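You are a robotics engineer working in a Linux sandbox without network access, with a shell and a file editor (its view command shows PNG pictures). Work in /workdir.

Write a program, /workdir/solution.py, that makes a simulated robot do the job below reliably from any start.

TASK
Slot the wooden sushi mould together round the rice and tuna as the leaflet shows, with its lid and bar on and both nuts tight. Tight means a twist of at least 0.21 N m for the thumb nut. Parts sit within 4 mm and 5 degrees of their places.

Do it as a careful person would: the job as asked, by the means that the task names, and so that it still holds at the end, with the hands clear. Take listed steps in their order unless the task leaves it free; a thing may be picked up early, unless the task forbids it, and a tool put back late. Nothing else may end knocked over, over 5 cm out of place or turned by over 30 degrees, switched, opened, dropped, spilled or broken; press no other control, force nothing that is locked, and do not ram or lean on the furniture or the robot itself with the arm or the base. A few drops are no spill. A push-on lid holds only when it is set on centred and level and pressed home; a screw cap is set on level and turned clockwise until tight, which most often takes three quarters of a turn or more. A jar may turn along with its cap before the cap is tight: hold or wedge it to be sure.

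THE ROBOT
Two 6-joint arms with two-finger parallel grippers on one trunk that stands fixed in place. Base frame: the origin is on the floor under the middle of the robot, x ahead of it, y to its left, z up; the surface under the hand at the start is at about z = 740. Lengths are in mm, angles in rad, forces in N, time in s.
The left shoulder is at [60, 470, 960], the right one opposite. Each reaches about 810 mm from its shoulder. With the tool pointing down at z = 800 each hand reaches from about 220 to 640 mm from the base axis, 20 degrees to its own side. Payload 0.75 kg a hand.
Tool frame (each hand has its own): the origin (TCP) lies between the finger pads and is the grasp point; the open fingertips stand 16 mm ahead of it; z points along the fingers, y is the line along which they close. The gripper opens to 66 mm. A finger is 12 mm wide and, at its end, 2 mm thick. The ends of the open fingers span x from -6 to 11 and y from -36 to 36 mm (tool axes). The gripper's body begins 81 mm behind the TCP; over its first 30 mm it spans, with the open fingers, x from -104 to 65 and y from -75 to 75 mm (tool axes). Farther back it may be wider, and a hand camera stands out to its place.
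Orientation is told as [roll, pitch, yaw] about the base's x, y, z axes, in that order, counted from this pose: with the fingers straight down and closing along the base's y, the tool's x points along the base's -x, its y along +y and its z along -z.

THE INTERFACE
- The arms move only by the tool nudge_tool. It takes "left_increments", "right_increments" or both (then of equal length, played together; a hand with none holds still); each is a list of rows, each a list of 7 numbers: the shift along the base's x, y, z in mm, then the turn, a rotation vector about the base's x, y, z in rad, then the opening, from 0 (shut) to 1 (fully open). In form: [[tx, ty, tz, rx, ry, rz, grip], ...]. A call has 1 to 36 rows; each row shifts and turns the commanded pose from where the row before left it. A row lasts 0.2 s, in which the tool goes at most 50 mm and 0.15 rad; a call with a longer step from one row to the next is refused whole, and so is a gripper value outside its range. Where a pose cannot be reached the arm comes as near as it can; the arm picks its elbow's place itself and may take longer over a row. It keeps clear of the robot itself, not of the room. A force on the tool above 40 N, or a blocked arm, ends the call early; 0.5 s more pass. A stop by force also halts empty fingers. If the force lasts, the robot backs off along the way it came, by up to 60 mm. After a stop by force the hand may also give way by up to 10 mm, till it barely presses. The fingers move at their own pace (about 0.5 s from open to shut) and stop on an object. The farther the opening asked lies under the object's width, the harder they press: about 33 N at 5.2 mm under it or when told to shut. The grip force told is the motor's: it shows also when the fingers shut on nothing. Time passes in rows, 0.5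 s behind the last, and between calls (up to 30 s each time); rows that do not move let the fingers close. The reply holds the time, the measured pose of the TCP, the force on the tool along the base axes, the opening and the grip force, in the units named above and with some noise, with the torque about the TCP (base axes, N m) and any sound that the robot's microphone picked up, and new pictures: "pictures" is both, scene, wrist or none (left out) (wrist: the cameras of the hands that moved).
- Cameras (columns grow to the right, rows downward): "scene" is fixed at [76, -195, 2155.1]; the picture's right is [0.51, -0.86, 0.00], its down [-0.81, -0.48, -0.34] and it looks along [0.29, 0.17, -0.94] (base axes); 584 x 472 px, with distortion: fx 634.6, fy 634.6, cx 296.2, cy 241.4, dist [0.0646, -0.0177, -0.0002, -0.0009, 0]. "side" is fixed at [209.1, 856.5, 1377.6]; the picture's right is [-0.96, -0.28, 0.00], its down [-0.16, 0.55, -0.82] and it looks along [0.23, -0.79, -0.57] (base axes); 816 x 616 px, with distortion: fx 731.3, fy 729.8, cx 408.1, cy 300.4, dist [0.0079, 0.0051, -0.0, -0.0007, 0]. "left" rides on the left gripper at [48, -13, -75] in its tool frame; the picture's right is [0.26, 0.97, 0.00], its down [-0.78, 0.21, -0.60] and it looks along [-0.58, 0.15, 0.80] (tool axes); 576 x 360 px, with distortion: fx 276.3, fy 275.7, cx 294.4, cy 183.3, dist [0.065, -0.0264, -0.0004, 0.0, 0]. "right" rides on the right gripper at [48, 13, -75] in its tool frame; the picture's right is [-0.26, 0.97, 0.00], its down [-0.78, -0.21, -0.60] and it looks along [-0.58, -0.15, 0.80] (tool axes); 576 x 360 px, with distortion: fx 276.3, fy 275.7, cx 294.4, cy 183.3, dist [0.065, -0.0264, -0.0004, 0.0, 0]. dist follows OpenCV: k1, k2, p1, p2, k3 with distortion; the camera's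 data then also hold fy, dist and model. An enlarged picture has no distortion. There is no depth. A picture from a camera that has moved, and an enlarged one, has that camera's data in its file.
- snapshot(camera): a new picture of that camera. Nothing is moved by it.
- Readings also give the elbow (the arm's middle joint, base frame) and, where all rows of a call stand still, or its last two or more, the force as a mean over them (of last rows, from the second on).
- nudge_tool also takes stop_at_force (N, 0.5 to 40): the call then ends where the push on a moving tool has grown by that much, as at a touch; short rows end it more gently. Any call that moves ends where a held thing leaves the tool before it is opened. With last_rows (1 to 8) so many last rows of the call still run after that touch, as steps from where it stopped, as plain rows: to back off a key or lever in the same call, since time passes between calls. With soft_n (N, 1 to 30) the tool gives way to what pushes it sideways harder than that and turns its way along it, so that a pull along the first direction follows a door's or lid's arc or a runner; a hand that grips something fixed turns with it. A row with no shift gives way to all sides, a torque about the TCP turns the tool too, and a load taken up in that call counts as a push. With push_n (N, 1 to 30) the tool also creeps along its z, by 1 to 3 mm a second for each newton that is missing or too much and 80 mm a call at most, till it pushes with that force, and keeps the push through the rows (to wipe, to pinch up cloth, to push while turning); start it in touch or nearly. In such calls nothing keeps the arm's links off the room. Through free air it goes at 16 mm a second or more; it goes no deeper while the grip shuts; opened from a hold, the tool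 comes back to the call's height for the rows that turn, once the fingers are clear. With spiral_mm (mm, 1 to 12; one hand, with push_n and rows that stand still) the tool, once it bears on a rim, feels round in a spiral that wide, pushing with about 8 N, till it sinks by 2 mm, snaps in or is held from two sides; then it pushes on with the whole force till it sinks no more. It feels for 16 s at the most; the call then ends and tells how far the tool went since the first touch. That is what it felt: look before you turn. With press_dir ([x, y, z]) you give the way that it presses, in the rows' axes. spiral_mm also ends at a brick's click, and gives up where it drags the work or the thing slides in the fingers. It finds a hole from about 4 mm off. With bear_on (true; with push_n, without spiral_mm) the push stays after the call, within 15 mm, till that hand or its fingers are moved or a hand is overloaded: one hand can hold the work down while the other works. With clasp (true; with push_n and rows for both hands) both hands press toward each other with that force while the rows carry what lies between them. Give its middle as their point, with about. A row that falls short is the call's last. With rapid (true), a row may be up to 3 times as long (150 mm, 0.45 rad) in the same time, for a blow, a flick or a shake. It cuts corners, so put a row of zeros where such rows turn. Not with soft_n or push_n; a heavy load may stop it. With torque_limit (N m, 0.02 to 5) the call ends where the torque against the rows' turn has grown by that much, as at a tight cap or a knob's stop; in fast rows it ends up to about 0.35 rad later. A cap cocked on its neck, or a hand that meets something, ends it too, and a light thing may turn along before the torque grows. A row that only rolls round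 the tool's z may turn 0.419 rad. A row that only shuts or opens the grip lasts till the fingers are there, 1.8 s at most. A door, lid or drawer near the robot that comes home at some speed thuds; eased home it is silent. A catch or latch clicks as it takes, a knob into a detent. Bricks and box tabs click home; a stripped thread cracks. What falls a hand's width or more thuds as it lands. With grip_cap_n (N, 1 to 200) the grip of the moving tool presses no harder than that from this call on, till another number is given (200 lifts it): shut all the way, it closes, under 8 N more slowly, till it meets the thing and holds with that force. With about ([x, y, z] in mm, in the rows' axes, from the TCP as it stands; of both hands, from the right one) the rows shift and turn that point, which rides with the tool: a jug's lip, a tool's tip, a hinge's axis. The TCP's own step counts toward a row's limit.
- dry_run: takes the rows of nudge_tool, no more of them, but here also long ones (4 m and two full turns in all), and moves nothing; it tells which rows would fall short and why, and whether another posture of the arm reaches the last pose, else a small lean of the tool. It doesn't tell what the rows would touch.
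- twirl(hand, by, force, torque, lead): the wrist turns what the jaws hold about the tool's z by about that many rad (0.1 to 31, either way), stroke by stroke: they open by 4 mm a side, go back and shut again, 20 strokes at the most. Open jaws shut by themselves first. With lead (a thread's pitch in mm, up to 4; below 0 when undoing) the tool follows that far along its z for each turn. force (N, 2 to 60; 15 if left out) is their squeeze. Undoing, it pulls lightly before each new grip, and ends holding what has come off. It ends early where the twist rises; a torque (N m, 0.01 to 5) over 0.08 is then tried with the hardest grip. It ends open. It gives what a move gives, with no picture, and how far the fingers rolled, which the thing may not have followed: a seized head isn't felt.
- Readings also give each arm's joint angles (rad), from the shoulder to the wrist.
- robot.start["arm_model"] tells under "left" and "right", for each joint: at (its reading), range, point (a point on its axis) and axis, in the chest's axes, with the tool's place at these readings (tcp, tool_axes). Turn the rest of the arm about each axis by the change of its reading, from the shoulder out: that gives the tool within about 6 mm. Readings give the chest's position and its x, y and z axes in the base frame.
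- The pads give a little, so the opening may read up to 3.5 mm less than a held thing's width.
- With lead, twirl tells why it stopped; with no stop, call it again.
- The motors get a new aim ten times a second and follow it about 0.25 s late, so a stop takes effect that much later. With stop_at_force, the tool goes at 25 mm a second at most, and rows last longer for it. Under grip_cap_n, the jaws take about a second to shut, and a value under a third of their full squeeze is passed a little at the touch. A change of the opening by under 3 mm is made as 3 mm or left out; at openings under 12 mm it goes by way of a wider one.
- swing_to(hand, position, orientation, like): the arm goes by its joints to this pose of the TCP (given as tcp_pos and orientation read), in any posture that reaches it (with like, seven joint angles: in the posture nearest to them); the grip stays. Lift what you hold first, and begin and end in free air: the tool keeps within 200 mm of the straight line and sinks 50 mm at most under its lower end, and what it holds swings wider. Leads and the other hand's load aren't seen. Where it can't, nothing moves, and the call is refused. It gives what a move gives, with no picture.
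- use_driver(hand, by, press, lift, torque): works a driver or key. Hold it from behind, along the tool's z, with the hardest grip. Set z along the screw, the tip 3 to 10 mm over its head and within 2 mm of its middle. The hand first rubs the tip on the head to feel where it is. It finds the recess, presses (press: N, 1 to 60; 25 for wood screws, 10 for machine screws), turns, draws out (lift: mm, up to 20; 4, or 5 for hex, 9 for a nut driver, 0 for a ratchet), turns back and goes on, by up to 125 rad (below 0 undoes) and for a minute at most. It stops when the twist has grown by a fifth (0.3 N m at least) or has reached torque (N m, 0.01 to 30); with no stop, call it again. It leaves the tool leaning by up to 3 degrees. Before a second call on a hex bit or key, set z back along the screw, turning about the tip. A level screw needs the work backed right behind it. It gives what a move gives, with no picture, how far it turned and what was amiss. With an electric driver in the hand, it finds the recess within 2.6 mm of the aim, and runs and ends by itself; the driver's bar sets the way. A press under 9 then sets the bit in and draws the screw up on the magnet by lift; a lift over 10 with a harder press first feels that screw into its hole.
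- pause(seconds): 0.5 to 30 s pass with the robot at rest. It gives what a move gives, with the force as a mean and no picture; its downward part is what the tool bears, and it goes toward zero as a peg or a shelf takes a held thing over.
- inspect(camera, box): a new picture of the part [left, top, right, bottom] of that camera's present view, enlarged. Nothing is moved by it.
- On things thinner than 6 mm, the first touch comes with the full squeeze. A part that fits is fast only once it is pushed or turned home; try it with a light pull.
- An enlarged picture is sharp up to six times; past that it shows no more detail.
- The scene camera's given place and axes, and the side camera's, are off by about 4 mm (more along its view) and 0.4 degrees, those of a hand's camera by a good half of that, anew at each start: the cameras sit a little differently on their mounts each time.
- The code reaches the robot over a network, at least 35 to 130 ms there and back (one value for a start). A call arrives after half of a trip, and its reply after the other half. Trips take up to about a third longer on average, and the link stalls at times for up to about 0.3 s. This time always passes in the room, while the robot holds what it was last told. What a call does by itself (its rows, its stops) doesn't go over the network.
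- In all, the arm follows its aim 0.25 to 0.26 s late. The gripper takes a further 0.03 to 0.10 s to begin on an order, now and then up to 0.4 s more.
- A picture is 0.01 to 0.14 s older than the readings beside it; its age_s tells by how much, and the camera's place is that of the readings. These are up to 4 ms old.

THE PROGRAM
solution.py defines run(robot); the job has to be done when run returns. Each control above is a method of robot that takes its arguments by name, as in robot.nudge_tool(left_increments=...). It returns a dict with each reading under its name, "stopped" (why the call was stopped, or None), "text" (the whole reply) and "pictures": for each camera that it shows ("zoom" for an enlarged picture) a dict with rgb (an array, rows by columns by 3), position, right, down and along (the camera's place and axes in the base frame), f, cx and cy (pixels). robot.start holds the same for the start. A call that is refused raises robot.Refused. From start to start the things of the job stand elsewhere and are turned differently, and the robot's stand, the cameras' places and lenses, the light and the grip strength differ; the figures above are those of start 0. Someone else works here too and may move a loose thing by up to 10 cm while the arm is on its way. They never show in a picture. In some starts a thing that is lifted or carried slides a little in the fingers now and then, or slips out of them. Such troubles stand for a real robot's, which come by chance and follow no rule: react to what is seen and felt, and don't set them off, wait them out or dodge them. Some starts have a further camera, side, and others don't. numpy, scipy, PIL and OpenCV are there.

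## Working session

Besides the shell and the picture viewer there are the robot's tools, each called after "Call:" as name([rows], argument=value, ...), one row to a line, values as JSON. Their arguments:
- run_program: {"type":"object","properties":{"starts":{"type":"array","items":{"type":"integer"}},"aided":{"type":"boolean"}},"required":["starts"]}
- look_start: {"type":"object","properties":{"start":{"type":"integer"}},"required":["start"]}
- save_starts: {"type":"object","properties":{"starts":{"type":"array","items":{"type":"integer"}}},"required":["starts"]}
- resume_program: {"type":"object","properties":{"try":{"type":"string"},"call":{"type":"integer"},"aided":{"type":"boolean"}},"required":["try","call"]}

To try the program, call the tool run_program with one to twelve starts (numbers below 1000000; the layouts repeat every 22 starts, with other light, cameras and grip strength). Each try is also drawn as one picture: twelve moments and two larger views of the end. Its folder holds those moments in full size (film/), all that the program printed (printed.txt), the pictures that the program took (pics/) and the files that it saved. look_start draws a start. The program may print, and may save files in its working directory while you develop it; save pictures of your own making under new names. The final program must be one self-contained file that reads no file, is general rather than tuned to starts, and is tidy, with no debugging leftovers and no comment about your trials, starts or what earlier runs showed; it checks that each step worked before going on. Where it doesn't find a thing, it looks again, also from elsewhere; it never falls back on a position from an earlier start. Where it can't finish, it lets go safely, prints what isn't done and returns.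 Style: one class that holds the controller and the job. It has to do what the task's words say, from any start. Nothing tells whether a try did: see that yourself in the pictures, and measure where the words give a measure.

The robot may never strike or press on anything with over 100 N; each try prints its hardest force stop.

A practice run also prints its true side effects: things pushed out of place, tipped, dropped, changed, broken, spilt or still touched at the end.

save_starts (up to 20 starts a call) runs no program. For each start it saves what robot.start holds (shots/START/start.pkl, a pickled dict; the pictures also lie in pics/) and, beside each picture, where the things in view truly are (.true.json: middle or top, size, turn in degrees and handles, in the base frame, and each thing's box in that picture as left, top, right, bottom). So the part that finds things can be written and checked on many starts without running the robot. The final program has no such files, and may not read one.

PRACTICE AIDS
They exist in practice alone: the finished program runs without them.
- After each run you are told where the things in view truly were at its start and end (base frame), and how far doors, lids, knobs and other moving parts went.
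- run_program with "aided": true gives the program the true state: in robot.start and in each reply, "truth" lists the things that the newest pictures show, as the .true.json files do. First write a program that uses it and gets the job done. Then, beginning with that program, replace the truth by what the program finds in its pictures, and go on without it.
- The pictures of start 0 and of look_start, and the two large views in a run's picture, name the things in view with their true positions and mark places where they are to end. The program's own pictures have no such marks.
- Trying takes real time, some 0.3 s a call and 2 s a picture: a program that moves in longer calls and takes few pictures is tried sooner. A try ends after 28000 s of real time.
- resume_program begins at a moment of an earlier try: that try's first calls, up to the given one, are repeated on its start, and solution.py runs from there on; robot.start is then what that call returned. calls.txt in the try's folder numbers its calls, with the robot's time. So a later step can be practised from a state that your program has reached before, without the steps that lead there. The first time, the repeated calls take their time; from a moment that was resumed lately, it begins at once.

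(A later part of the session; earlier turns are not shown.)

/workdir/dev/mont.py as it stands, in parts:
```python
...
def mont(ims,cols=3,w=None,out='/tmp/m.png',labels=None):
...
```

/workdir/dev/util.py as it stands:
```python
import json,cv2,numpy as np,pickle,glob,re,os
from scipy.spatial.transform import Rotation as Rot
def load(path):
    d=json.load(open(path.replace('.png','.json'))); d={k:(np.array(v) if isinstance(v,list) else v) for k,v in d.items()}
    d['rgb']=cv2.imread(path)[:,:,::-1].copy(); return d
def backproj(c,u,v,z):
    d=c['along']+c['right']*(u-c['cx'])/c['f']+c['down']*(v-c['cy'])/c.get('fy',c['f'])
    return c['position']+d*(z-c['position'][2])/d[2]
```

```bash
cd /workdir; cat dev/geom.py; cat dev/dimfit.py
```

```text
import itertools
from types import SimpleNamespace as Record

import cv2
import numpy as np
from scipy.spatial.transform import Rotation

X, Y, Z = np.eye(3)


# ---------------------------------------------------------------- poses (4 x 4, mm)

def pose(place=(0, 0, 0), turn=(0, 0, 0)):
    """The pose with this origin and this rotation vector or matrix."""
    out, turn = np.eye(4), np.asarray(turn, float)
    out[:3, :3] = turn if turn.ndim == 2 else cv2.Rodrigues(turn)[0]
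    out[:3, 3] = place
    return out


def inverse(frame):
    return pose(-frame[:3, :3].T @ frame[:3, 3], frame[:3, :3].T)


def rotvec(matrix):
    return Rotation.from_matrix(matrix[:3, :3]).as_rotvec()


def offset(start, end):
    """Shift and turn from one pose to another, in the axes of the first."""
    step = inverse(start) @ end
    return np.r_[step[:3, 3], rotvec(step)]


def apply(frame, points):
    return np.asarray(points, float) @ frame[:3, :3].T + frame[:3, 3]


def unit(vectors):
    return vectors / (np.linalg.norm(vectors, axis=-1, keepdims=True) + 1e-12)


def heading(frame):
    return np.arctan2(frame[1, 0], frame[0, 0])


def wrap(angle, period=2 * np.pi):
    return (angle + period / 2) % period - period / 2


# ---------------------------------------------------------------- shapes and their edges

def block(length, width, bottom, top, x=0.0, y=0.0, bevel=0.0):
    """An upright box as (middle, half sizes, edge radius)."""
    return (np.array([x, y, (bottom + top) / 2]), np.array([length, width, top - bottom]) / 2, bevel)


def rod(diameter, bottom, top, x=0.0, bevel=0.0):
    """An upright cylinder as (middle, half sizes, edge radius)."""
    return block(diameter, diameter, bottom, top, x, 0.0, bevel)


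def contains(model, points, margin=0.0):
    """Which of the points lie in the solid, grown by the margin."""
    inside = np.zeros(len(points), bool)
    for middle, half, _ in model.blocks:
        inside |= (np.abs(points - middle) < half + margin).all(1)
    for middle, half, _ in model.rods:
        away = points - middle
        inside |= (np.hypot(away[:, 0], away[:, 1]) < half[0] + margin) & (np.abs(away[:, 2]) < half[2] + margin)
    return inside


def shape(blocks=(), rods=(), holes=(), spacing=3.0):
    """A solid, with points along its edges and the normals of the two faces at each."""
    model = Record(blocks=blocks, rods=rods, holes=holes, spacing=spacing)
    rows = []
    for middle, half, bevel in blocks:
        for along, one, two in itertools.product(range(3), (-1, 1), (-1, 1)):
            first, second = one * np.eye(3)[along - 1], two * np.eye(3)[along - 2]
            reach = half[along] - bevel - 0.8
            count = int(2 * reach / spacing + 0.63)
            for share in (np.arange(count) + 0.5) / max(count, 1) * 2 - 1:
                point = middle + half * (first + second) + share * reach * np.eye(3)[along]
                rows.append([*point, *first, *second, bevel])
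    for (middle, half, bevel), outward in [(r, 1) for r in rods] + [(h, -1) for h in holes]:
        count = max(16, int(2 * np.pi * half[0] / spacing + 0.37))
        for angle, end in itertools.product(np.arange(count) * 2 * np.pi / count, (-1, 1)):
            radial = np.array([np.cos(angle), np.sin(angle), 0])
            rows.append([*(middle + half * (radial + end * Z)), *(end * Z), *(outward * radial), bevel])
    rows = np.array(rows)
    points, first, second = rows[:, :3], rows[:, 3:6], rows[:, 6:9]
    beside = contains(model, points + 0.2 * (first - second)) | contains(model, points + 0.2 * (second - first))
    ahead = contains(model, points + 0.2 * (first + second))
    bore = np.arange(len(rows)) >= len(rows) - sum(2 * max(16, int(2 * np.pi * h[1][0] / spacing + 0.37)) for h in holes)
    keep = ~(beside | ahead) | bore
    model.points, model.first, model.second = points[keep], first[keep], second[keep]
    model.bevel, model.bore = rows[keep, 9], bore[keep]
    corners = np.array([m + s * h for m, h, _ in (*blocks, *rods) for s in (-1, 1)])
    model.low, model.high = corners.min(0), corners.max(0)
    return model


def hides(model, eye, points, shrink=0.0):
    """Which of the points the solid hides from the eye (all in the solid's frame)."""
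    rays = eye - points
    rays = np.where(np.abs(rays) < 1e-6, 1e-6, rays)
    hidden = np.zeros(len(points), bool)
    for middle, half, bevel in model.blocks:
        half = half - shrink - 0.3 * bevel
        one, two = (middle - half - points) / rays, (middle + half - points) / rays
        hidden |= np.maximum(np.minimum(one, two).max(1), 0) < np.minimum(np.maximum(one, two).min(1), 1)
    for middle, half, bevel in model.rods:
        half, start = half - shrink - 0.3 * bevel, points - middle
        flat = (rays[:, :2] ** 2).sum(1)
        nearest = -(start[:, :2] * rays[:, :2]).sum(1) / flat
        spread = nearest ** 2 - ((start[:, :2] ** 2).sum(1) - half[0] ** 2) / flat
        root = np.sqrt(np.maximum(spread, 0))
        one, two = (-half[2] - start[:, 2]) / rays[:, 2], (half[2] - start[:, 2]) / rays[:, 2]
        enter = np.maximum.reduce([nearest - root, np.minimum(one, two), np.zeros(len(points))])
        leave = np.minimum.reduce([nearest + root, np.maximum(one, two), np.ones(len(points))])
        hidden |= (spread > 0) & (enter < leave)
    return hidden


def outline(model, eye):
    """Edge points that the eye sees, their directions, and the outward normal at each."""
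    sight = unit(eye - model.points)
    facing = np.c_[(sight * model.first).sum(1), (sight * model.second).sum(1)]
    along, normal = np.cross(model.first, model.second), (model.first + model.second) / np.sqrt(2)
    grazing = unit(np.cross(along, sight))
    grazing *= np.sign((grazing * normal).sum(1))[:, None]
    rim = facing.min(1) < 0.05
    normal = np.where(rim[:, None], grazing, normal)
    points = model.points + model.bevel[:, None] * (normal - model.first - model.second)
    keep = np.where(model.bore, facing[:, 0], facing.max(1)) > 0.05
    parts = [(points[keep], along[keep], normal[keep], rim[keep] & ~model.bore[keep])]
    for middle, half, bevel in model.rods:
        away = np.linalg.norm((eye - middle)[:2])
        count = int(2 * (half[2] - bevel) / model.spacing + 0.37)
        if away > 1.2 * half[0]:
            heights = ((np.arange(count) + 0.5) / max(count, 1) * 2 - 1) * (half[2] - bevel - 0.8)
            for side in (-1, 1):
                angle = np.arctan2(*(eye - middle)[1::-1]) + side * np.arccos(half[0] / away)
                radial = np.array([np.cos(angle), np.sin(angle), 0])
                parts.append((middle + half[0] * radial + np.outer(heights, Z), np.tile(Z, (count, 1)),
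                              np.tile(radial, (count, 1)), np.ones(count, bool)))
    points, along, normal, rim = (np.concatenate(column) for column in zip(*parts))
    seen = ~hides(model, eye, points + 0.3 * normal, 0.1)
    return points[seen], along[seen], normal[seen], rim[seen]


# ---------------------------------------------------------------- pictures

def project(view, points):
    """Pixels of points given in the camera's frame."""
    return view.f * points[..., :2] / np.maximum(points[..., 2:], 1e-3) + view.centre


def sample(image, pixels):
    pixels = pixels.astype(np.float32)
    flat = pixels.reshape(len(pixels), -1, 2)
    values = cv2.remap(image, flat[..., 0], flat[..., 1], cv2.INTER_LINEAR, borderMode=cv2.BORDER_REPLICATE)
    return values.reshape(pixels.shape[:-1] + image.shape[2:])
import sys; sys.path.insert(0,'/workdir/dev')
from geom import *
from util import load
import scipy.optimize as so
def mkview(c):
    rgb=c['rgb']
    if 'dist' in c:
        K=np.array([[c['f'],0,c['cx']],[0,c['fy'],c['cy']],[0,0,1]]); K2=K.copy(); K2[1,1]=c['f']
        rgb=cv2.undistort(rgb,K,c['dist'],None,K2)
    return Record(rgb=rgb,img=cv2.GaussianBlur(rgb.astype(np.float32),(0,0),0.8),T=pose(c['position'],Rotation.from_matrix(np.c_[c['right'],c['down'],c['along']]).as_matrix()),f=c['f'],centre=np.array([c['cx'],c['cy']]))
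def measure(v,M,T,R):
    # T: body in camera
    P,A,N,rim=outline(M,inverse(T)[:3,3])
    u=project(v,apply(T,P)); t=unit(project(v,apply(T,P+0.1*A))-u); n=np.c_[-t[:,1],t[:,0]]
    H,W=v.img.shape[:2]; ok=(u[:,0]>3)&(u[:,1]>3)&(u[:,0]<W-4)&(u[:,1]<H-4)
    s=np.arange(-R-1,R+1.01,0.5)
    prof=np.mean([sample(v.img,u[:,None]+s[None,:,None]*n[:,None]+k*t[:,None]) for k in(-2,-1,0,1,2)],0)
    g=np.linalg.norm(prof[:,2:]-prof[:,:-2],axis=2); s=s[1:-1]
    pk=(g[:,1:-1]>=g[:,:-2])&(g[:,1:-1]>g[:,2:])
    sc=g[:,1:-1]*pk*np.exp(-0.5*(s[1:-1]/(0.6*R))**2)
    k=sc.argmax(1)+1; i=np.arange(len(u)); a,b,c=g[i,k-1],g[i,k],g[i,k+1]
    d=s[k]+0.5*0.5*(a-c)/np.minimum(a-2*b+c,-1e-6)
    w=ok*(sc.max(1)>0)*np.clip((b-2)/8,0,1)
    d=np.where(w>0,d,0)
    return u,n,d,w,P
def draw(v,M,T,im=None,col=(0,255,0),k=1):
    im=cv2.resize(v.rgb[:,:,::-1],None,fx=k,fy=k,interpolation=cv2.INTER_CUBIC) if im is None else im
    P,A,N,rim=outline(M,inverse(T)[:3,3])
    for p in (project(v,apply(T,P))+.5)*k-.5:
        if abs(p).max()<1e4: cv2.circle(im,(int(p[0]*16),int(p[1]*16)),10,col,-1,cv2.LINE_AA,4)
    return im
def shift_search(v,M,T,R=30):
    P,A,N,rim=outline(M,inverse(T)[:3,3])
    u=project(v,apply(T,P)); t=unit(project(v,apply(T,P+0.1*A))-u); n=np.c_[-t[:,1],t[:,0]]
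    im=cv2.GaussianBlur(v.img,(0,0),1.2); gx=cv2.Sobel(im,-1,1,0)/8; gy=cv2.Sobel(im,-1,0,1)/8
    best=None
    sh=np.array(list(itertools.product(range(-R,R+1,2),repeat=2)),float)
    px=u[:,None]+sh[None]
    g=np.linalg.norm(sample(gx,px)*n[:,0,None,None]+sample(gy,px)*n[:,1,None,None],axis=2)
    s=sh[np.minimum(g,10).sum(0).argmax()]
    return pose(turn=[-s[1]/v.f,s[0]/v.f,0])@T
def fit(views,Ts,mk,dims,free,Rs=(8,6,4,3,3),verbose=True):
    dims=dict(dims); Ts=list(Ts)
    for it,R in enumerate(Rs):
        fr=free if it>=2 else []
        M=mk(**dims); Md=[mk(**{**dims,k:dims[k]+1e-4}) for k in fr]
        n=6*len(views)+len(fr); H=np.zeros((n,n)); b=np.zeros(n); rs=[]
        for j,(v,T) in enumerate(zip(views,Ts)):
            u,nn,d,w,P=measure(v,M,T,R); J=np.zeros((len(u),n))
            for a in range(6):
                e=np.zeros(6); e[a]=1e-4
                J[:,6*j+a]=((project(v,apply(T@pose(e[:3],e[3:]),P))-u)*nn).sum(1)/1e-4
            for a,m in enumerate(Md):
                P2=outline(m,inverse(T)[:3,3])[0]
                if len(P2)==len(P): J[:,6*len(views)+a]=((project(v,apply(T,P2))-u)*nn).sum(1)/1e-4
            w=w/(1+(d/(R/4))**2)
            H+=J.T@(J*w[:,None]); b+=J.T@(w*d); rs.append(np.sqrt((w*d*d).sum()/w.sum()))
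        H+=np.diag([.01]*3+[100.]*3)[np.ix_(np.arange(6),np.arange(6))].diagonal().tolist().__mul__(len(views)).__add__([.5]*len(fr))*np.eye(n)
        x=np.linalg.solve(H,b)
        Ts=[T@pose(x[6*j:6*j+3],x[6*j+3:6*j+6]) for j,T in enumerate(Ts)]
        for a,k in enumerate(fr): dims[k]+=x[6*len(views)+a]
    if verbose: print('rms',np.round(rs,2),{k:round(float(dims[k]),2) for k in free})
    return Ts,dims
def base(pl=2,wl=286,ww=126,wt=20,fl=158,fw=48,ft=26,rl=120,rw=8,ry=42.5,rt=26,px=126,ftl=28,ftw=80,ftt=26,pd=18,ph=96,sd=8,sh=132,b=1.5):
    return shape([block(290,130,0,pl),block(wl,ww,pl,wt,bevel=b),block(fl,fw,wt-3,ft,bevel=b)]+[block(rl,rw,wt-3,rt,y=s*ry,bevel=b) for s in(-1,1)]+[block(ftl,ftw,wt-3,ftt,x=s*px,bevel=1) for s in(-1,1)],
      [rod(pd,ftt,ph,s*px) for s in(-1,1)]+[rod(sd,ph,sh,s*px,1) for s in(-1,1)])
def longwall(L=220,t=12,h=50,si=79.5,so=92.5,sb=25,b=0.):
    e=(L/2-so)
    return shape([block(L,t,0,sb,bevel=b),block(2*si,t,sb,h,bevel=b)]+[block(e,t,sb,h,x=s*(so+e/2),bevel=b) for s in(-1,1)])
def endwall(L=110,t=12,h=50,si=24.5,so=37.5,sb=25,b=0.):
    e=(L/2-so)
    return shape([block(L,t,sb,h,bevel=b),block(2*si,t,0,sb,bevel=b)]+[block(e,t,0,sb,x=s*(so+e/2),bevel=b) for s in(-1,1)])
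def lid(L=157,w=48,t=16,hl=70,hw=24,h=32,b=1.5):
    return shape([block(L,w,0,t,bevel=b),block(hl,hw,t-3,h,bevel=b)])
def bar(L=290,w=26,h=14,px=126,hd=10,b=0.):
    return shape([block(L,w,0,h,bevel=b)],[],[rod(hd,0,h,s*px) for s in(-1,1)])
def nut(d=30,h=16,hd=8,b=1.):
    return shape([],[rod(d,0,h,0,b)],[rod(hd,0,h)])
def rice(L=155,w=46,h=24,b=2.): return shape([block(L,w,0,h,bevel=b)])
def tuna(L=76,w=46,h=11,b=2.): return shape([block(L,w,0,h,bevel=b)])
MK={'mould base':base,'long wall':longwall,'end wall':endwall,'mould lid':lid,'clamp bar':bar,'thumb nut':nut,'rice bar':rice,'tuna slice':tuna}
def truepose(t):
    return pose([t['centre'][0],t['centre'][1],t['foot_top_z'][0]],[0,0,np.radians(t['yaw'])])
```

```bash
cd /workdir; cat dev/kin.py; cat dev/head.py; cat dev/util.py; cat dev/mont.py; cat solution.py
```

```text
import sys; sys.path.insert(0,'/workdir/dev')
from geom import *
DOWN=np.diag([-1.,1,-1])
J6=[0,1,3,4,5,6]
def chain(start,h):
    m=start['arm_model'][h]; o=np.array(start['chest position'])
    return Record(at=np.array(m['at'])[J6],point=np.array(m['point'])[J6]+o,axis=unit(np.array(m['axis'])[J6]),rng=np.array(m['range'])[J6],tool=pose(np.array(m['tcp'])+o,Rotation.from_matrix(np.array(m['tool_axes']).T).as_matrix()))
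def fk(c,q):
    T=np.eye(4); ax=[];pt=[]
    for a,p,d in zip(c.axis,c.point,q-c.at):
        ax.append(T[:3,:3]@a); pt.append(apply(T,p)); R=cv2.Rodrigues(a*d)[0]
        T=T@pose(p-R@p,R)
    T=T@c.tool; ax=np.array(ax); pt=np.array(pt)
    return T,np.vstack([np.cross(ax,T[:3,3]-pt).T,ax.T]),pt
def ik(c,T,q):
    q=np.array(q,float)
    for i in range(40):
        F,J,_=fk(c,q); e=np.r_[T[:3,3]-F[:3,3],rotvec(T[:3,:3]@F[:3,:3].T)]
        W=np.array([1,1,1,200,200,200.]); d=np.linalg.solve((J*W[:,None]).T@(J*W[:,None])+1e-1*np.eye(6),(J*W[:,None]).T@(e*W)); q+=d*min(1,.3/max(abs(d).max(),1e-9))
        if abs(d).max()<1e-7: break
    return q
def rdT(r,h): return pose(r[h+'_tcp_pos'],Rotation.from_euler('xyz',r[h+'_orientation']).as_matrix()@DOWN)
def rdq(r,h): return np.array(r[h+'_joint angles'])[J6]
def play(robot,a,h,Ts,g=None,**kw):
    rows=[]; p0,R0=a.cmd[h]
    if g is not None: a.g[h]=g
    for T in Ts:
        rows.append([*map(float,T[:3,3]-p0),*map(float,rotvec(T[:3,:3]@R0.T)),a.g[h]]); p0,R0=T[:3,3],T[:3,:3]
    r=robot.nudge_tool(**{h+'_increments':rows},**kw); a.cmd[h]=(p0,R0); a.last=r; return r
import numpy as np, time, os, sys, pickle
from scipy.spatial.transform import Rotation as Rot
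R0=np.diag([-1.,1,-1])
def rd(r,h):
    return np.array(r[h+'_tcp_pos']), Rot.from_euler('xyz',r[h+'_orientation']).as_matrix()@R0
def down(yaw,pitch=0,roll=0): return Rot.from_euler('xyz',[roll,pitch,yaw]).as_matrix()@R0
class A:
    def __init__(s,robot):
        s.r=robot; s.last=robot.start; s.cmd={h:rd(robot.start,h) for h in('left','right')}; s.g={'left':1,'right':1}; s.log=[]
    def go(s,h,p,R=None,g=None,step=30,hold=0,**kw):
        p0,Ra=s.cmd[h]; p=np.array(p,float); R=Ra if R is None else R
        if g is not None: s.g[h]=g
        w=Rot.from_matrix(R@Ra.T).as_rotvec()
        n=int(max(1,np.ceil(np.linalg.norm(p-p0)/step),np.ceil(np.linalg.norm(w)/0.14)))
        rows=[[*((p-p0)/n),*(w/n),s.g[h]]]*n+[[0]*6+[s.g[h]]]*hold
        r=s.r.nudge_tool(**{h+'_increments':[list(map(float,x)) for x in rows]},**kw)
        s.cmd[h]=(p,R); s.last=r; return r
    def rep(s,h,tag=''):
        p,R=rd(s.last,h); c,Rc=s.cmd[h]
        print(tag,h,'t',s.last['time'],'cmd',c.round(1),'err',(p-c).round(1),'rot',np.degrees(Rot.from_matrix(R@Rc.T).as_rotvec()).round(2),'F',s.last[h+'_contact_force'],'M',s.last[h+'_moment'],'q',s.last[h+'_joint angles'],'gap',s.last[h+'_finger_gap'],s.last['stopped'])
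def proj(c,P):
    P=np.atleast_2d(P)-c['position']; z=P@c['along']; x=P@c['right']/z; y=P@c['down']/z
    if 'dist' in c:
        r2=x*x+y*y; k=1+c['dist'][0]*r2+c['dist'][1]*r2*r2; x=x*k; y=y*k
    return np.c_[c['f']*x+c['cx'],c.get('fy',c['f'])*y+c['cy']]
def zoom(robot,cam,P,half):
    c=robot.start['pictures'][cam]; u=proj(c,np.array(P,float))[0]; z=(np.array(P)-c['position'])@c['along']; h=half*c['f']/z
    H,W=c['rgb'].shape[:2]
    return robot.inspect(camera=cam,box=[int(u[0]-h*W/H),int(u[1]-h),int(u[0]+h*W/H),int(u[1]+h)])
import json,cv2,numpy as np,pickle,glob,re,os
from scipy.spatial.transform import Rotation as Rot
def load(path):
    d=json.load(open(path.replace('.png','.json'))); d={k:(np.array(v) if isinstance(v,list) else v) for k,v in d.items()}
    d['rgb']=cv2.imread(path)[:,:,::-1].copy(); return d
def backproj(c,u,v,z):
    d=c['along']+c['right']*(u-c['cx'])/c['f']+c['down']*(v-c['cy'])/c.get('fy',c['f'])
    return c['position']+d*(z-c['position'][2])/d[2]
import sys,cv2,numpy as np,glob
def mont(ims,cols=3,w=None,out='/tmp/m.png',labels=None):
    w=w or ims[0].shape[1]
    ims=[cv2.resize(i,(w,int(i.shape[0]*w/i.shape[1])),interpolation=cv2.INTER_AREA if w<i.shape[1] else cv2.INTER_CUBIC) for i in ims]
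    h=max(i.shape[0] for i in ims)
    ims=[np.vstack([i,np.zeros((h-i.shape[0],w,3),np.uint8)]) for i in ims]
    for k,i in enumerate(ims):
        if labels: cv2.putText(i,str(labels[k]),(4,16),0,0.5,(0,255,255),1)
    while len(ims)%cols: ims.append(np.zeros_like(ims[0]))
    cv2.imwrite(out,np.vstack([np.hstack(ims[i:i+cols]) for i in range(0,len(ims),cols)]))
if __name__=='__main__':
    cols=int(sys.argv[1]); w=int(sys.argv[2]); fs=sys.argv[3:]
    mont([cv2.imread(f) for f in fs],cols,w,labels=[f.split('/')[-1][:-4] for f in fs])
import sys; sys.path.insert(0,'/workdir/dev')
from kin import *
from head import A,down,zoom
import pickle
def run(robot):
    a=A(robot); L=[]
    for h in('left','right'): a.cmd[h]=(a.cmd[h][0],down(0))
    a.go('left',[330,560,950])
    h='right'; c=robot.start['pictures']['side']; P=np.array([330,-130,1000.]); s=unit(P-c['position'])
    z=unit(-Z-s*(s@-Z)); 
    for k,(x,g) in enumerate([(-s,1),(-s,.18),(np.cross(z,s),.18)]):
        a.go(h,P,np.c_[x,np.cross(z,x),z],g=g,hold=5); T=rdT(a.last,h)
        L.append((T,zoom(robot,'side',apply(T,[0,0,-45]),100)['pictures']['zoom']))
    for g in(1,.7,.45,.18):
        a.go(h,[260,-480,830],down(1.57),g=g,hold=5); L.append((rdT(a.last,h),a.last[h+'_finger_gap'],robot.inspect(camera=h,box=[0,0,576,360])['pictures']['zoom'],robot.inspect(camera=h,box=[176,60,416,210])['pictures']['zoom']))
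    pickle.dump(L,open('log.pkl','wb'))
```

```bash
cd /workdir; ls runs/011_start7 runs/011_start7/pics; python dev/mont.py 2 800 $(ls runs/011_start7/pics/*zoom.png | head -3) start0/pics/000_side.png
```

```text
runs/011_start7:
calls.txt
film
film.png
log.pkl
pics
printed.txt
solution.py

runs/011_start7/pics:
000_left.json
000_left.png
000_right.json
000_right.png
000_scene.json
000_scene.png
000_side.json
000_side.png
004_zoom.json
004_zoom.png
006_zoom.json
006_zoom.png
009_zoom.json
009_zoom.png
011_zoom.json
011_zoom.png
012_zoom.json
012_zoom.png
015_zoom.json
015_zoom.png
016_zoom.json
016_zoom.png
018_zoom.json
018_zoom.png
019_zoom.json
019_zoom.png
021_zoom.json
021_zoom.png
022_zoom.json
022_zoom.png
```

View /tmp/m.png

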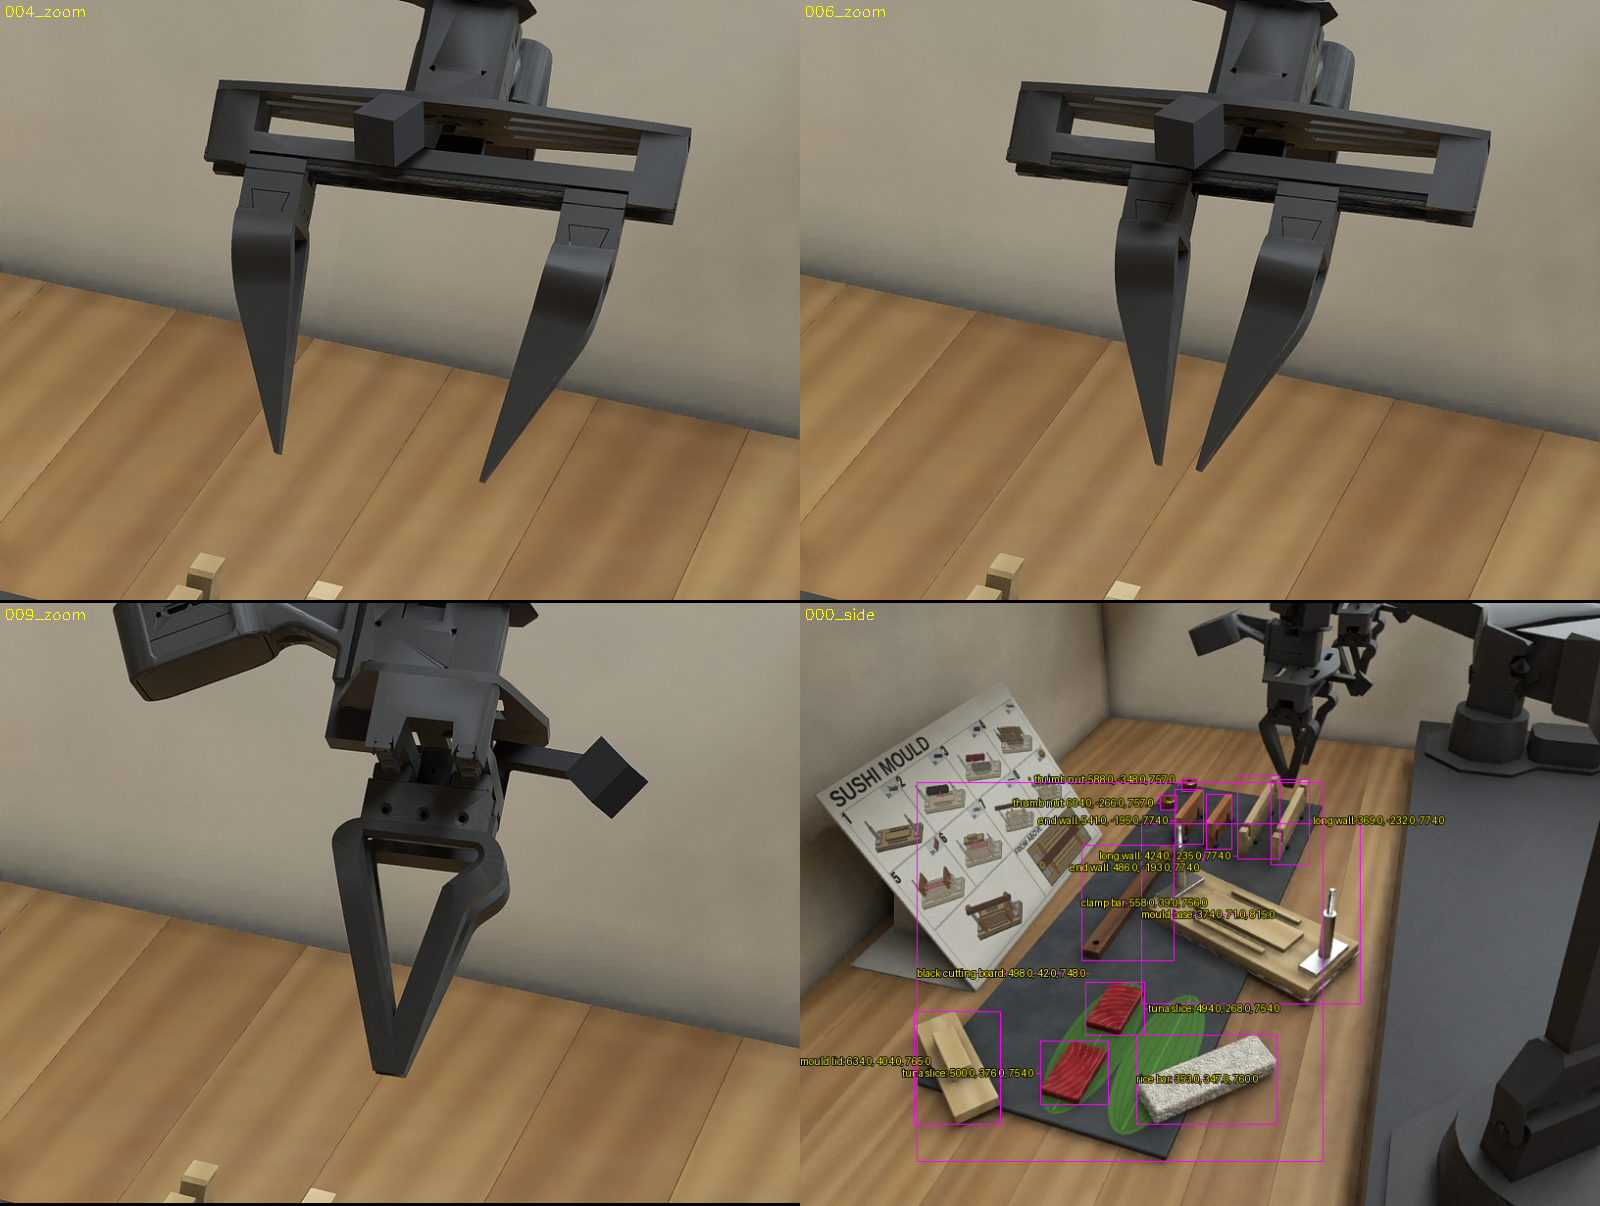

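```bash
cd /workdir; python dev/mont.py 2 760 $(ls runs/011_start7/pics/*zoom.png | tail -8)
```

```text
(no output)
```

View /tmp/m.png

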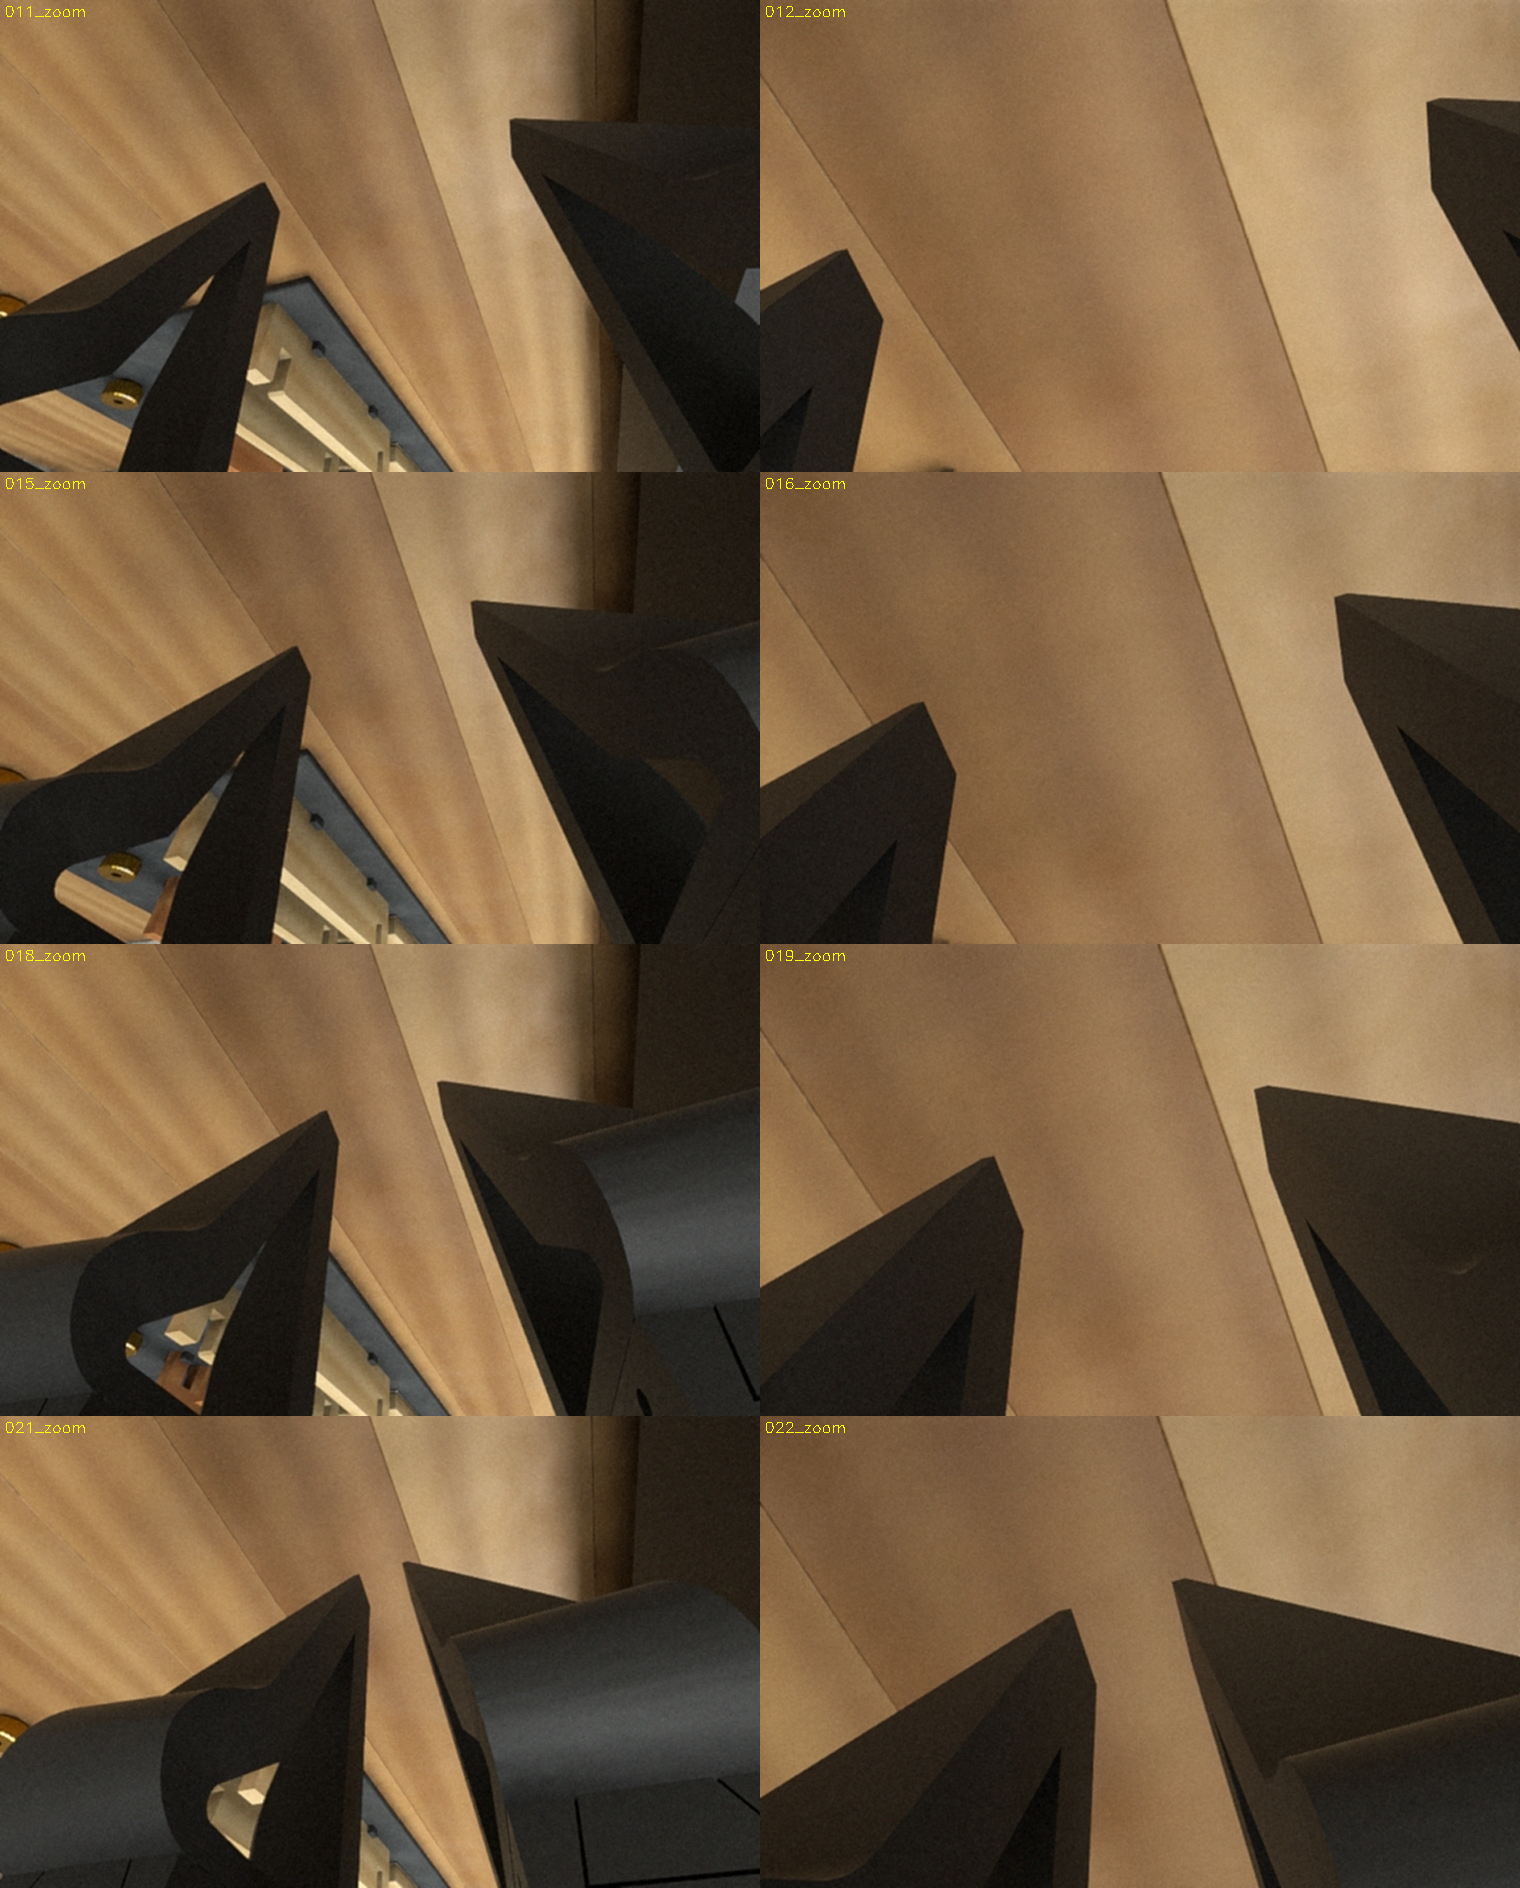

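```bash
cd /workdir; cat runs/011_start7/pics/011_zoom.json; echo; python - <<'E'
import pickle,numpy as np
np.set_printoptions(precision=3,suppress=True,linewidth=160)
for s in (0,7):
    st=pickle.load(open(f'shots/{s}/start.pkl','rb'))
    print([k for k in st], st['chest position'])
    if s==0:
        for h in('left','right'):
            for k,v in st['arm_model'][h].items(): print(h,k,v)
        print({k:v for k,v in st['pictures']['left'].items() if k!='rgb'})
print(set(tuple(np.round(pickle.load(open(f'shots/{s}/start.pkl','rb'))['chest position'])) for s in range(40)))
E
head -c 900 shots/0/pics/000_scene.true.json
```

```text
{"position": [247.2, -526.9, 913.9], "right": [-0.9671, 0.2541, 0.0096], "down": [0.2082, 0.7701, 0.603], "along": [0.1458, 0.5851, -0.7978], "f": 280.6, "cx": 292.8, "cy": 182.1, "age_s": 0.022}
['stopped', 'text', 'time', 'left_tcp_pos', 'left_orientation', 'left_contact_force', 'left_moment', 'left_finger_gap', 'left_gripper_force', 'left_joint angles', 'left_elbow', 'right_tcp_pos', 'right_orientation', 'right_contact_force', 'right_moment', 'right_finger_gap', 'right_gripper_force', 'right_joint angles', 'right_elbow', 'chest position', 'chest axes', 'pictures', 'arm_model'] [0.1, -0.1, 960.0]
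left at [0.87127, 0.0836, 0.0, 1.43588, -0.0007, 1.63747, 0.86743]
left range [[-3.05433, 3.05433], [-1.81514, 1.22173], [0.0, 0.0], [0.03491, 3.10669], [-3.05433, 3.05433], [-1.8326, 2.19911], [-3.05433, 3.05433]]
left point [[60.0, 470.0, -48.1], [60.0, 470.0, 0.0], [60.0, 470.0, 0.0], [114.3, 405.4, 294.0], [242.9, 252.6, 304.2], [307.2, 176.2, 309.4], [306.3, 177.5, 204.7]]
left axis [[0.0, 0.0, -1.0], [0.7651, 0.6439, 0.0], [0.0, 0.0, 0.0], [0.7651, 0.6439, 0.0], [-0.643, 0.7641, -0.0514], [0.7651, 0.6439, 0.0007], [0.0093, -0.0121, 0.9999]]
left slides [False, False, False, False, False, False, False]
left tcp [305.5, 178.6, 109.7]
left tool_axes [[-1.0, 0.003, 0.0085], [0.0031, 0.9999, 0.0121], [-0.0085, 0.0121, -0.9999]]
right at [1.05819, 0.29287, 0.0, 1.12888, 0.00052, 1.73486, 1.05278]
right range [[-3.05433, 3.05433], [-1.81514, 1.22173], [0.0, 0.0], [0.03491, 3.10669], [-3.05433, 3.05433], [-1.8326, 2.19911], [-3.05433, 3.05433]]
right point [[60.0, -470.0, -48.0], [60.0, -470.0, 0.0], [60.0, -470.0, 0.0], [130.4, -344.8, 270.0], [227.5, -172.5, 299.8], [276.0, -86.3, 314.6], [275.1, -87.7, 209.9]]
right axis [[0.0, 0.0, 1.0], [-0.8714, 0.4905, 0.0], [0.0, 0.0, 0.0], [-0.8714, 0.4905, 0.0], [0.485, 0.8618, 0.1486], [-0.8715, 0.4904, 0.0005], [-0.0078, -0.0128, -0.9999]]
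right slides [False, False, False, False, False, False, False]
right tcp [274.5, -88.9, 114.9]
right tool_axes [[-1.0, -0.0047, 0.0071], [-0.0047, 0.9999, -0.0128], [-0.007, -0.0128, -0.9999]]
{'position': array([ 258.3,  165.1, 1145.1]), 'right': array([-0.253,  0.967,  0.014]), 'down': array([0.781, 0.196, 0.592]), 'along': array([ 0.57 ,  0.161, -0.806]), 'f': 276.3, 'cx': 294.4, 'cy': 183.3, 'fy': 275.7, 'dist': array([ 0.065, -0.026, -0.   ,  0.   ,  0.   ]), 'model': 'radial', 'age_s': 0.044}
['stopped', 'text', 'time', 'left_tcp_pos', 'left_orientation', 'left_contact_force', 'left_moment', 'left_finger_gap', 'left_gripper_force', 'left_joint angles', 'left_elbow', 'right_tcp_pos', 'right_orientation', 'right_contact_force', 'right_moment', 'right_finger_gap', 'right_gripper_force', 'right_joint angles', 'right_elbow', 'chest position', 'chest axes', 'pictures', 'arm_model'] [-0.1, 0.0, 960.0]
{(np.float64(0.0), np.float64(-0.0), np.float64(960.0))}
{"time_s": 0.0, "things": [{"name": "mould base", "centre": [374.0, 71.0, 815.0], "size": [290.0, 130.0, 132.0], "yaw": 156.0, "tilt": 0, "foot_top_z": [749.0, 881.0], "box": [189, 232, 316, 350]}, {"name": "rice bar", "centre": [353.0, 347.0, 760.0], "size": [155.0, 46.0, 24.0], "yaw": 48.0, "tilt": 7, "foot_top_z": [740.0, 780.0], "box": [139, 230, 171, 273]}, {"name": "tuna slice", "centre": [500.0, 376.0, 754.0], "size": [76.0, 46.0, 11.0], "yaw": -93.0, "tilt": 0, "foot_top_z": [749.0, 760.0], "box": [158, 169, 184, 195]}, {"name": "tuna slice", "centre": [494.0, 268.0, 754.0], "size": [76.0, 46.0, 11.0], "yaw": -93.0, "tilt": 0, "foot_top_z": [749.0, 760.0], "box": [195, 194, 232, 223]}, {"name": "long wall", "centre": [369.0, -232.0, 774.0], "size": [220.0, 12.0, 50.0], "yaw": -93.0, "tilt": 0, "foot_top_z": [749.0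, 799.0], "box": [338, 326, 424, 389]}, {"name": "long wall", "cent
```

```bash
cd /workdir; cat > dev/layouts.py <<'E'
import sys; sys.path.insert(0,'/workdir/dev')
import json,glob,numpy as np,cv2
from mont import mont
DIM={'mould base':(290,130),'long wall':(220,12),'end wall':(110,12),'mould lid':(157,48),'clamp bar':(290,26),'thumb nut':(30,30),'rice bar':(155,46),'tuna slice':(76,46),'black cutting board':(800,300)}
COL={'mould base':(120,200,230),'long wall':(150,220,250),'end wall':(40,120,230),'mould lid':(100,230,200),'clamp bar':(40,60,150),'thumb nut':(0,220,255),'rice bar':(255,255,255),'tuna slice':(0,0,255),'black cutting board':(70,70,70)}
def things(s):
    out=[]
    for f in sorted(glob.glob(f'/workdir/shots/{s}/pics/000_*.true.json')):
        d=json.load(open(f)); d=d if isinstance(d,list) else d['things']
        for t in d:
            if not any(o['name']==t['name'] and np.linalg.norm(np.array(o['centre'])-t['centre'])<3 for o in out): out.append(t)
    return out
if __name__=='__main__':
    ims=[]
    for s in range(22):
        im=np.full((270,480,3),20,np.uint8); P=lambda x,y:(int(240-y*.4),int(310-x*.4))
        cv2.line(im,P(180,600),P(180,-600),(200,200,200),1)
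        for y in(470,-470): cv2.circle(im,P(60,y),int(590*.4),(90,60,60),1)
        for t in sorted(things(s),key=lambda t:'board' not in t['name']):
            if t['name'] not in DIM: continue
            l,w=DIM[t['name']]; a=np.radians(t['yaw']); c=np.array(t['centre'][:2]); R=np.array([[np.cos(a),-np.sin(a)],[np.sin(a),np.cos(a)]])
            pts=np.array([P(*(c+R@[i*l/2,j*w/2])) for i,j in((1,1),(1,-1),(-1,-1),(-1,1))]); cv2.fillPoly(im,[pts],COL[t['name']],cv2.LINE_AA)
        ims.append(im)
    mont(ims,4,labels=list(range(22)))
E
python dev/layouts.py
```

```text
(no output)
```

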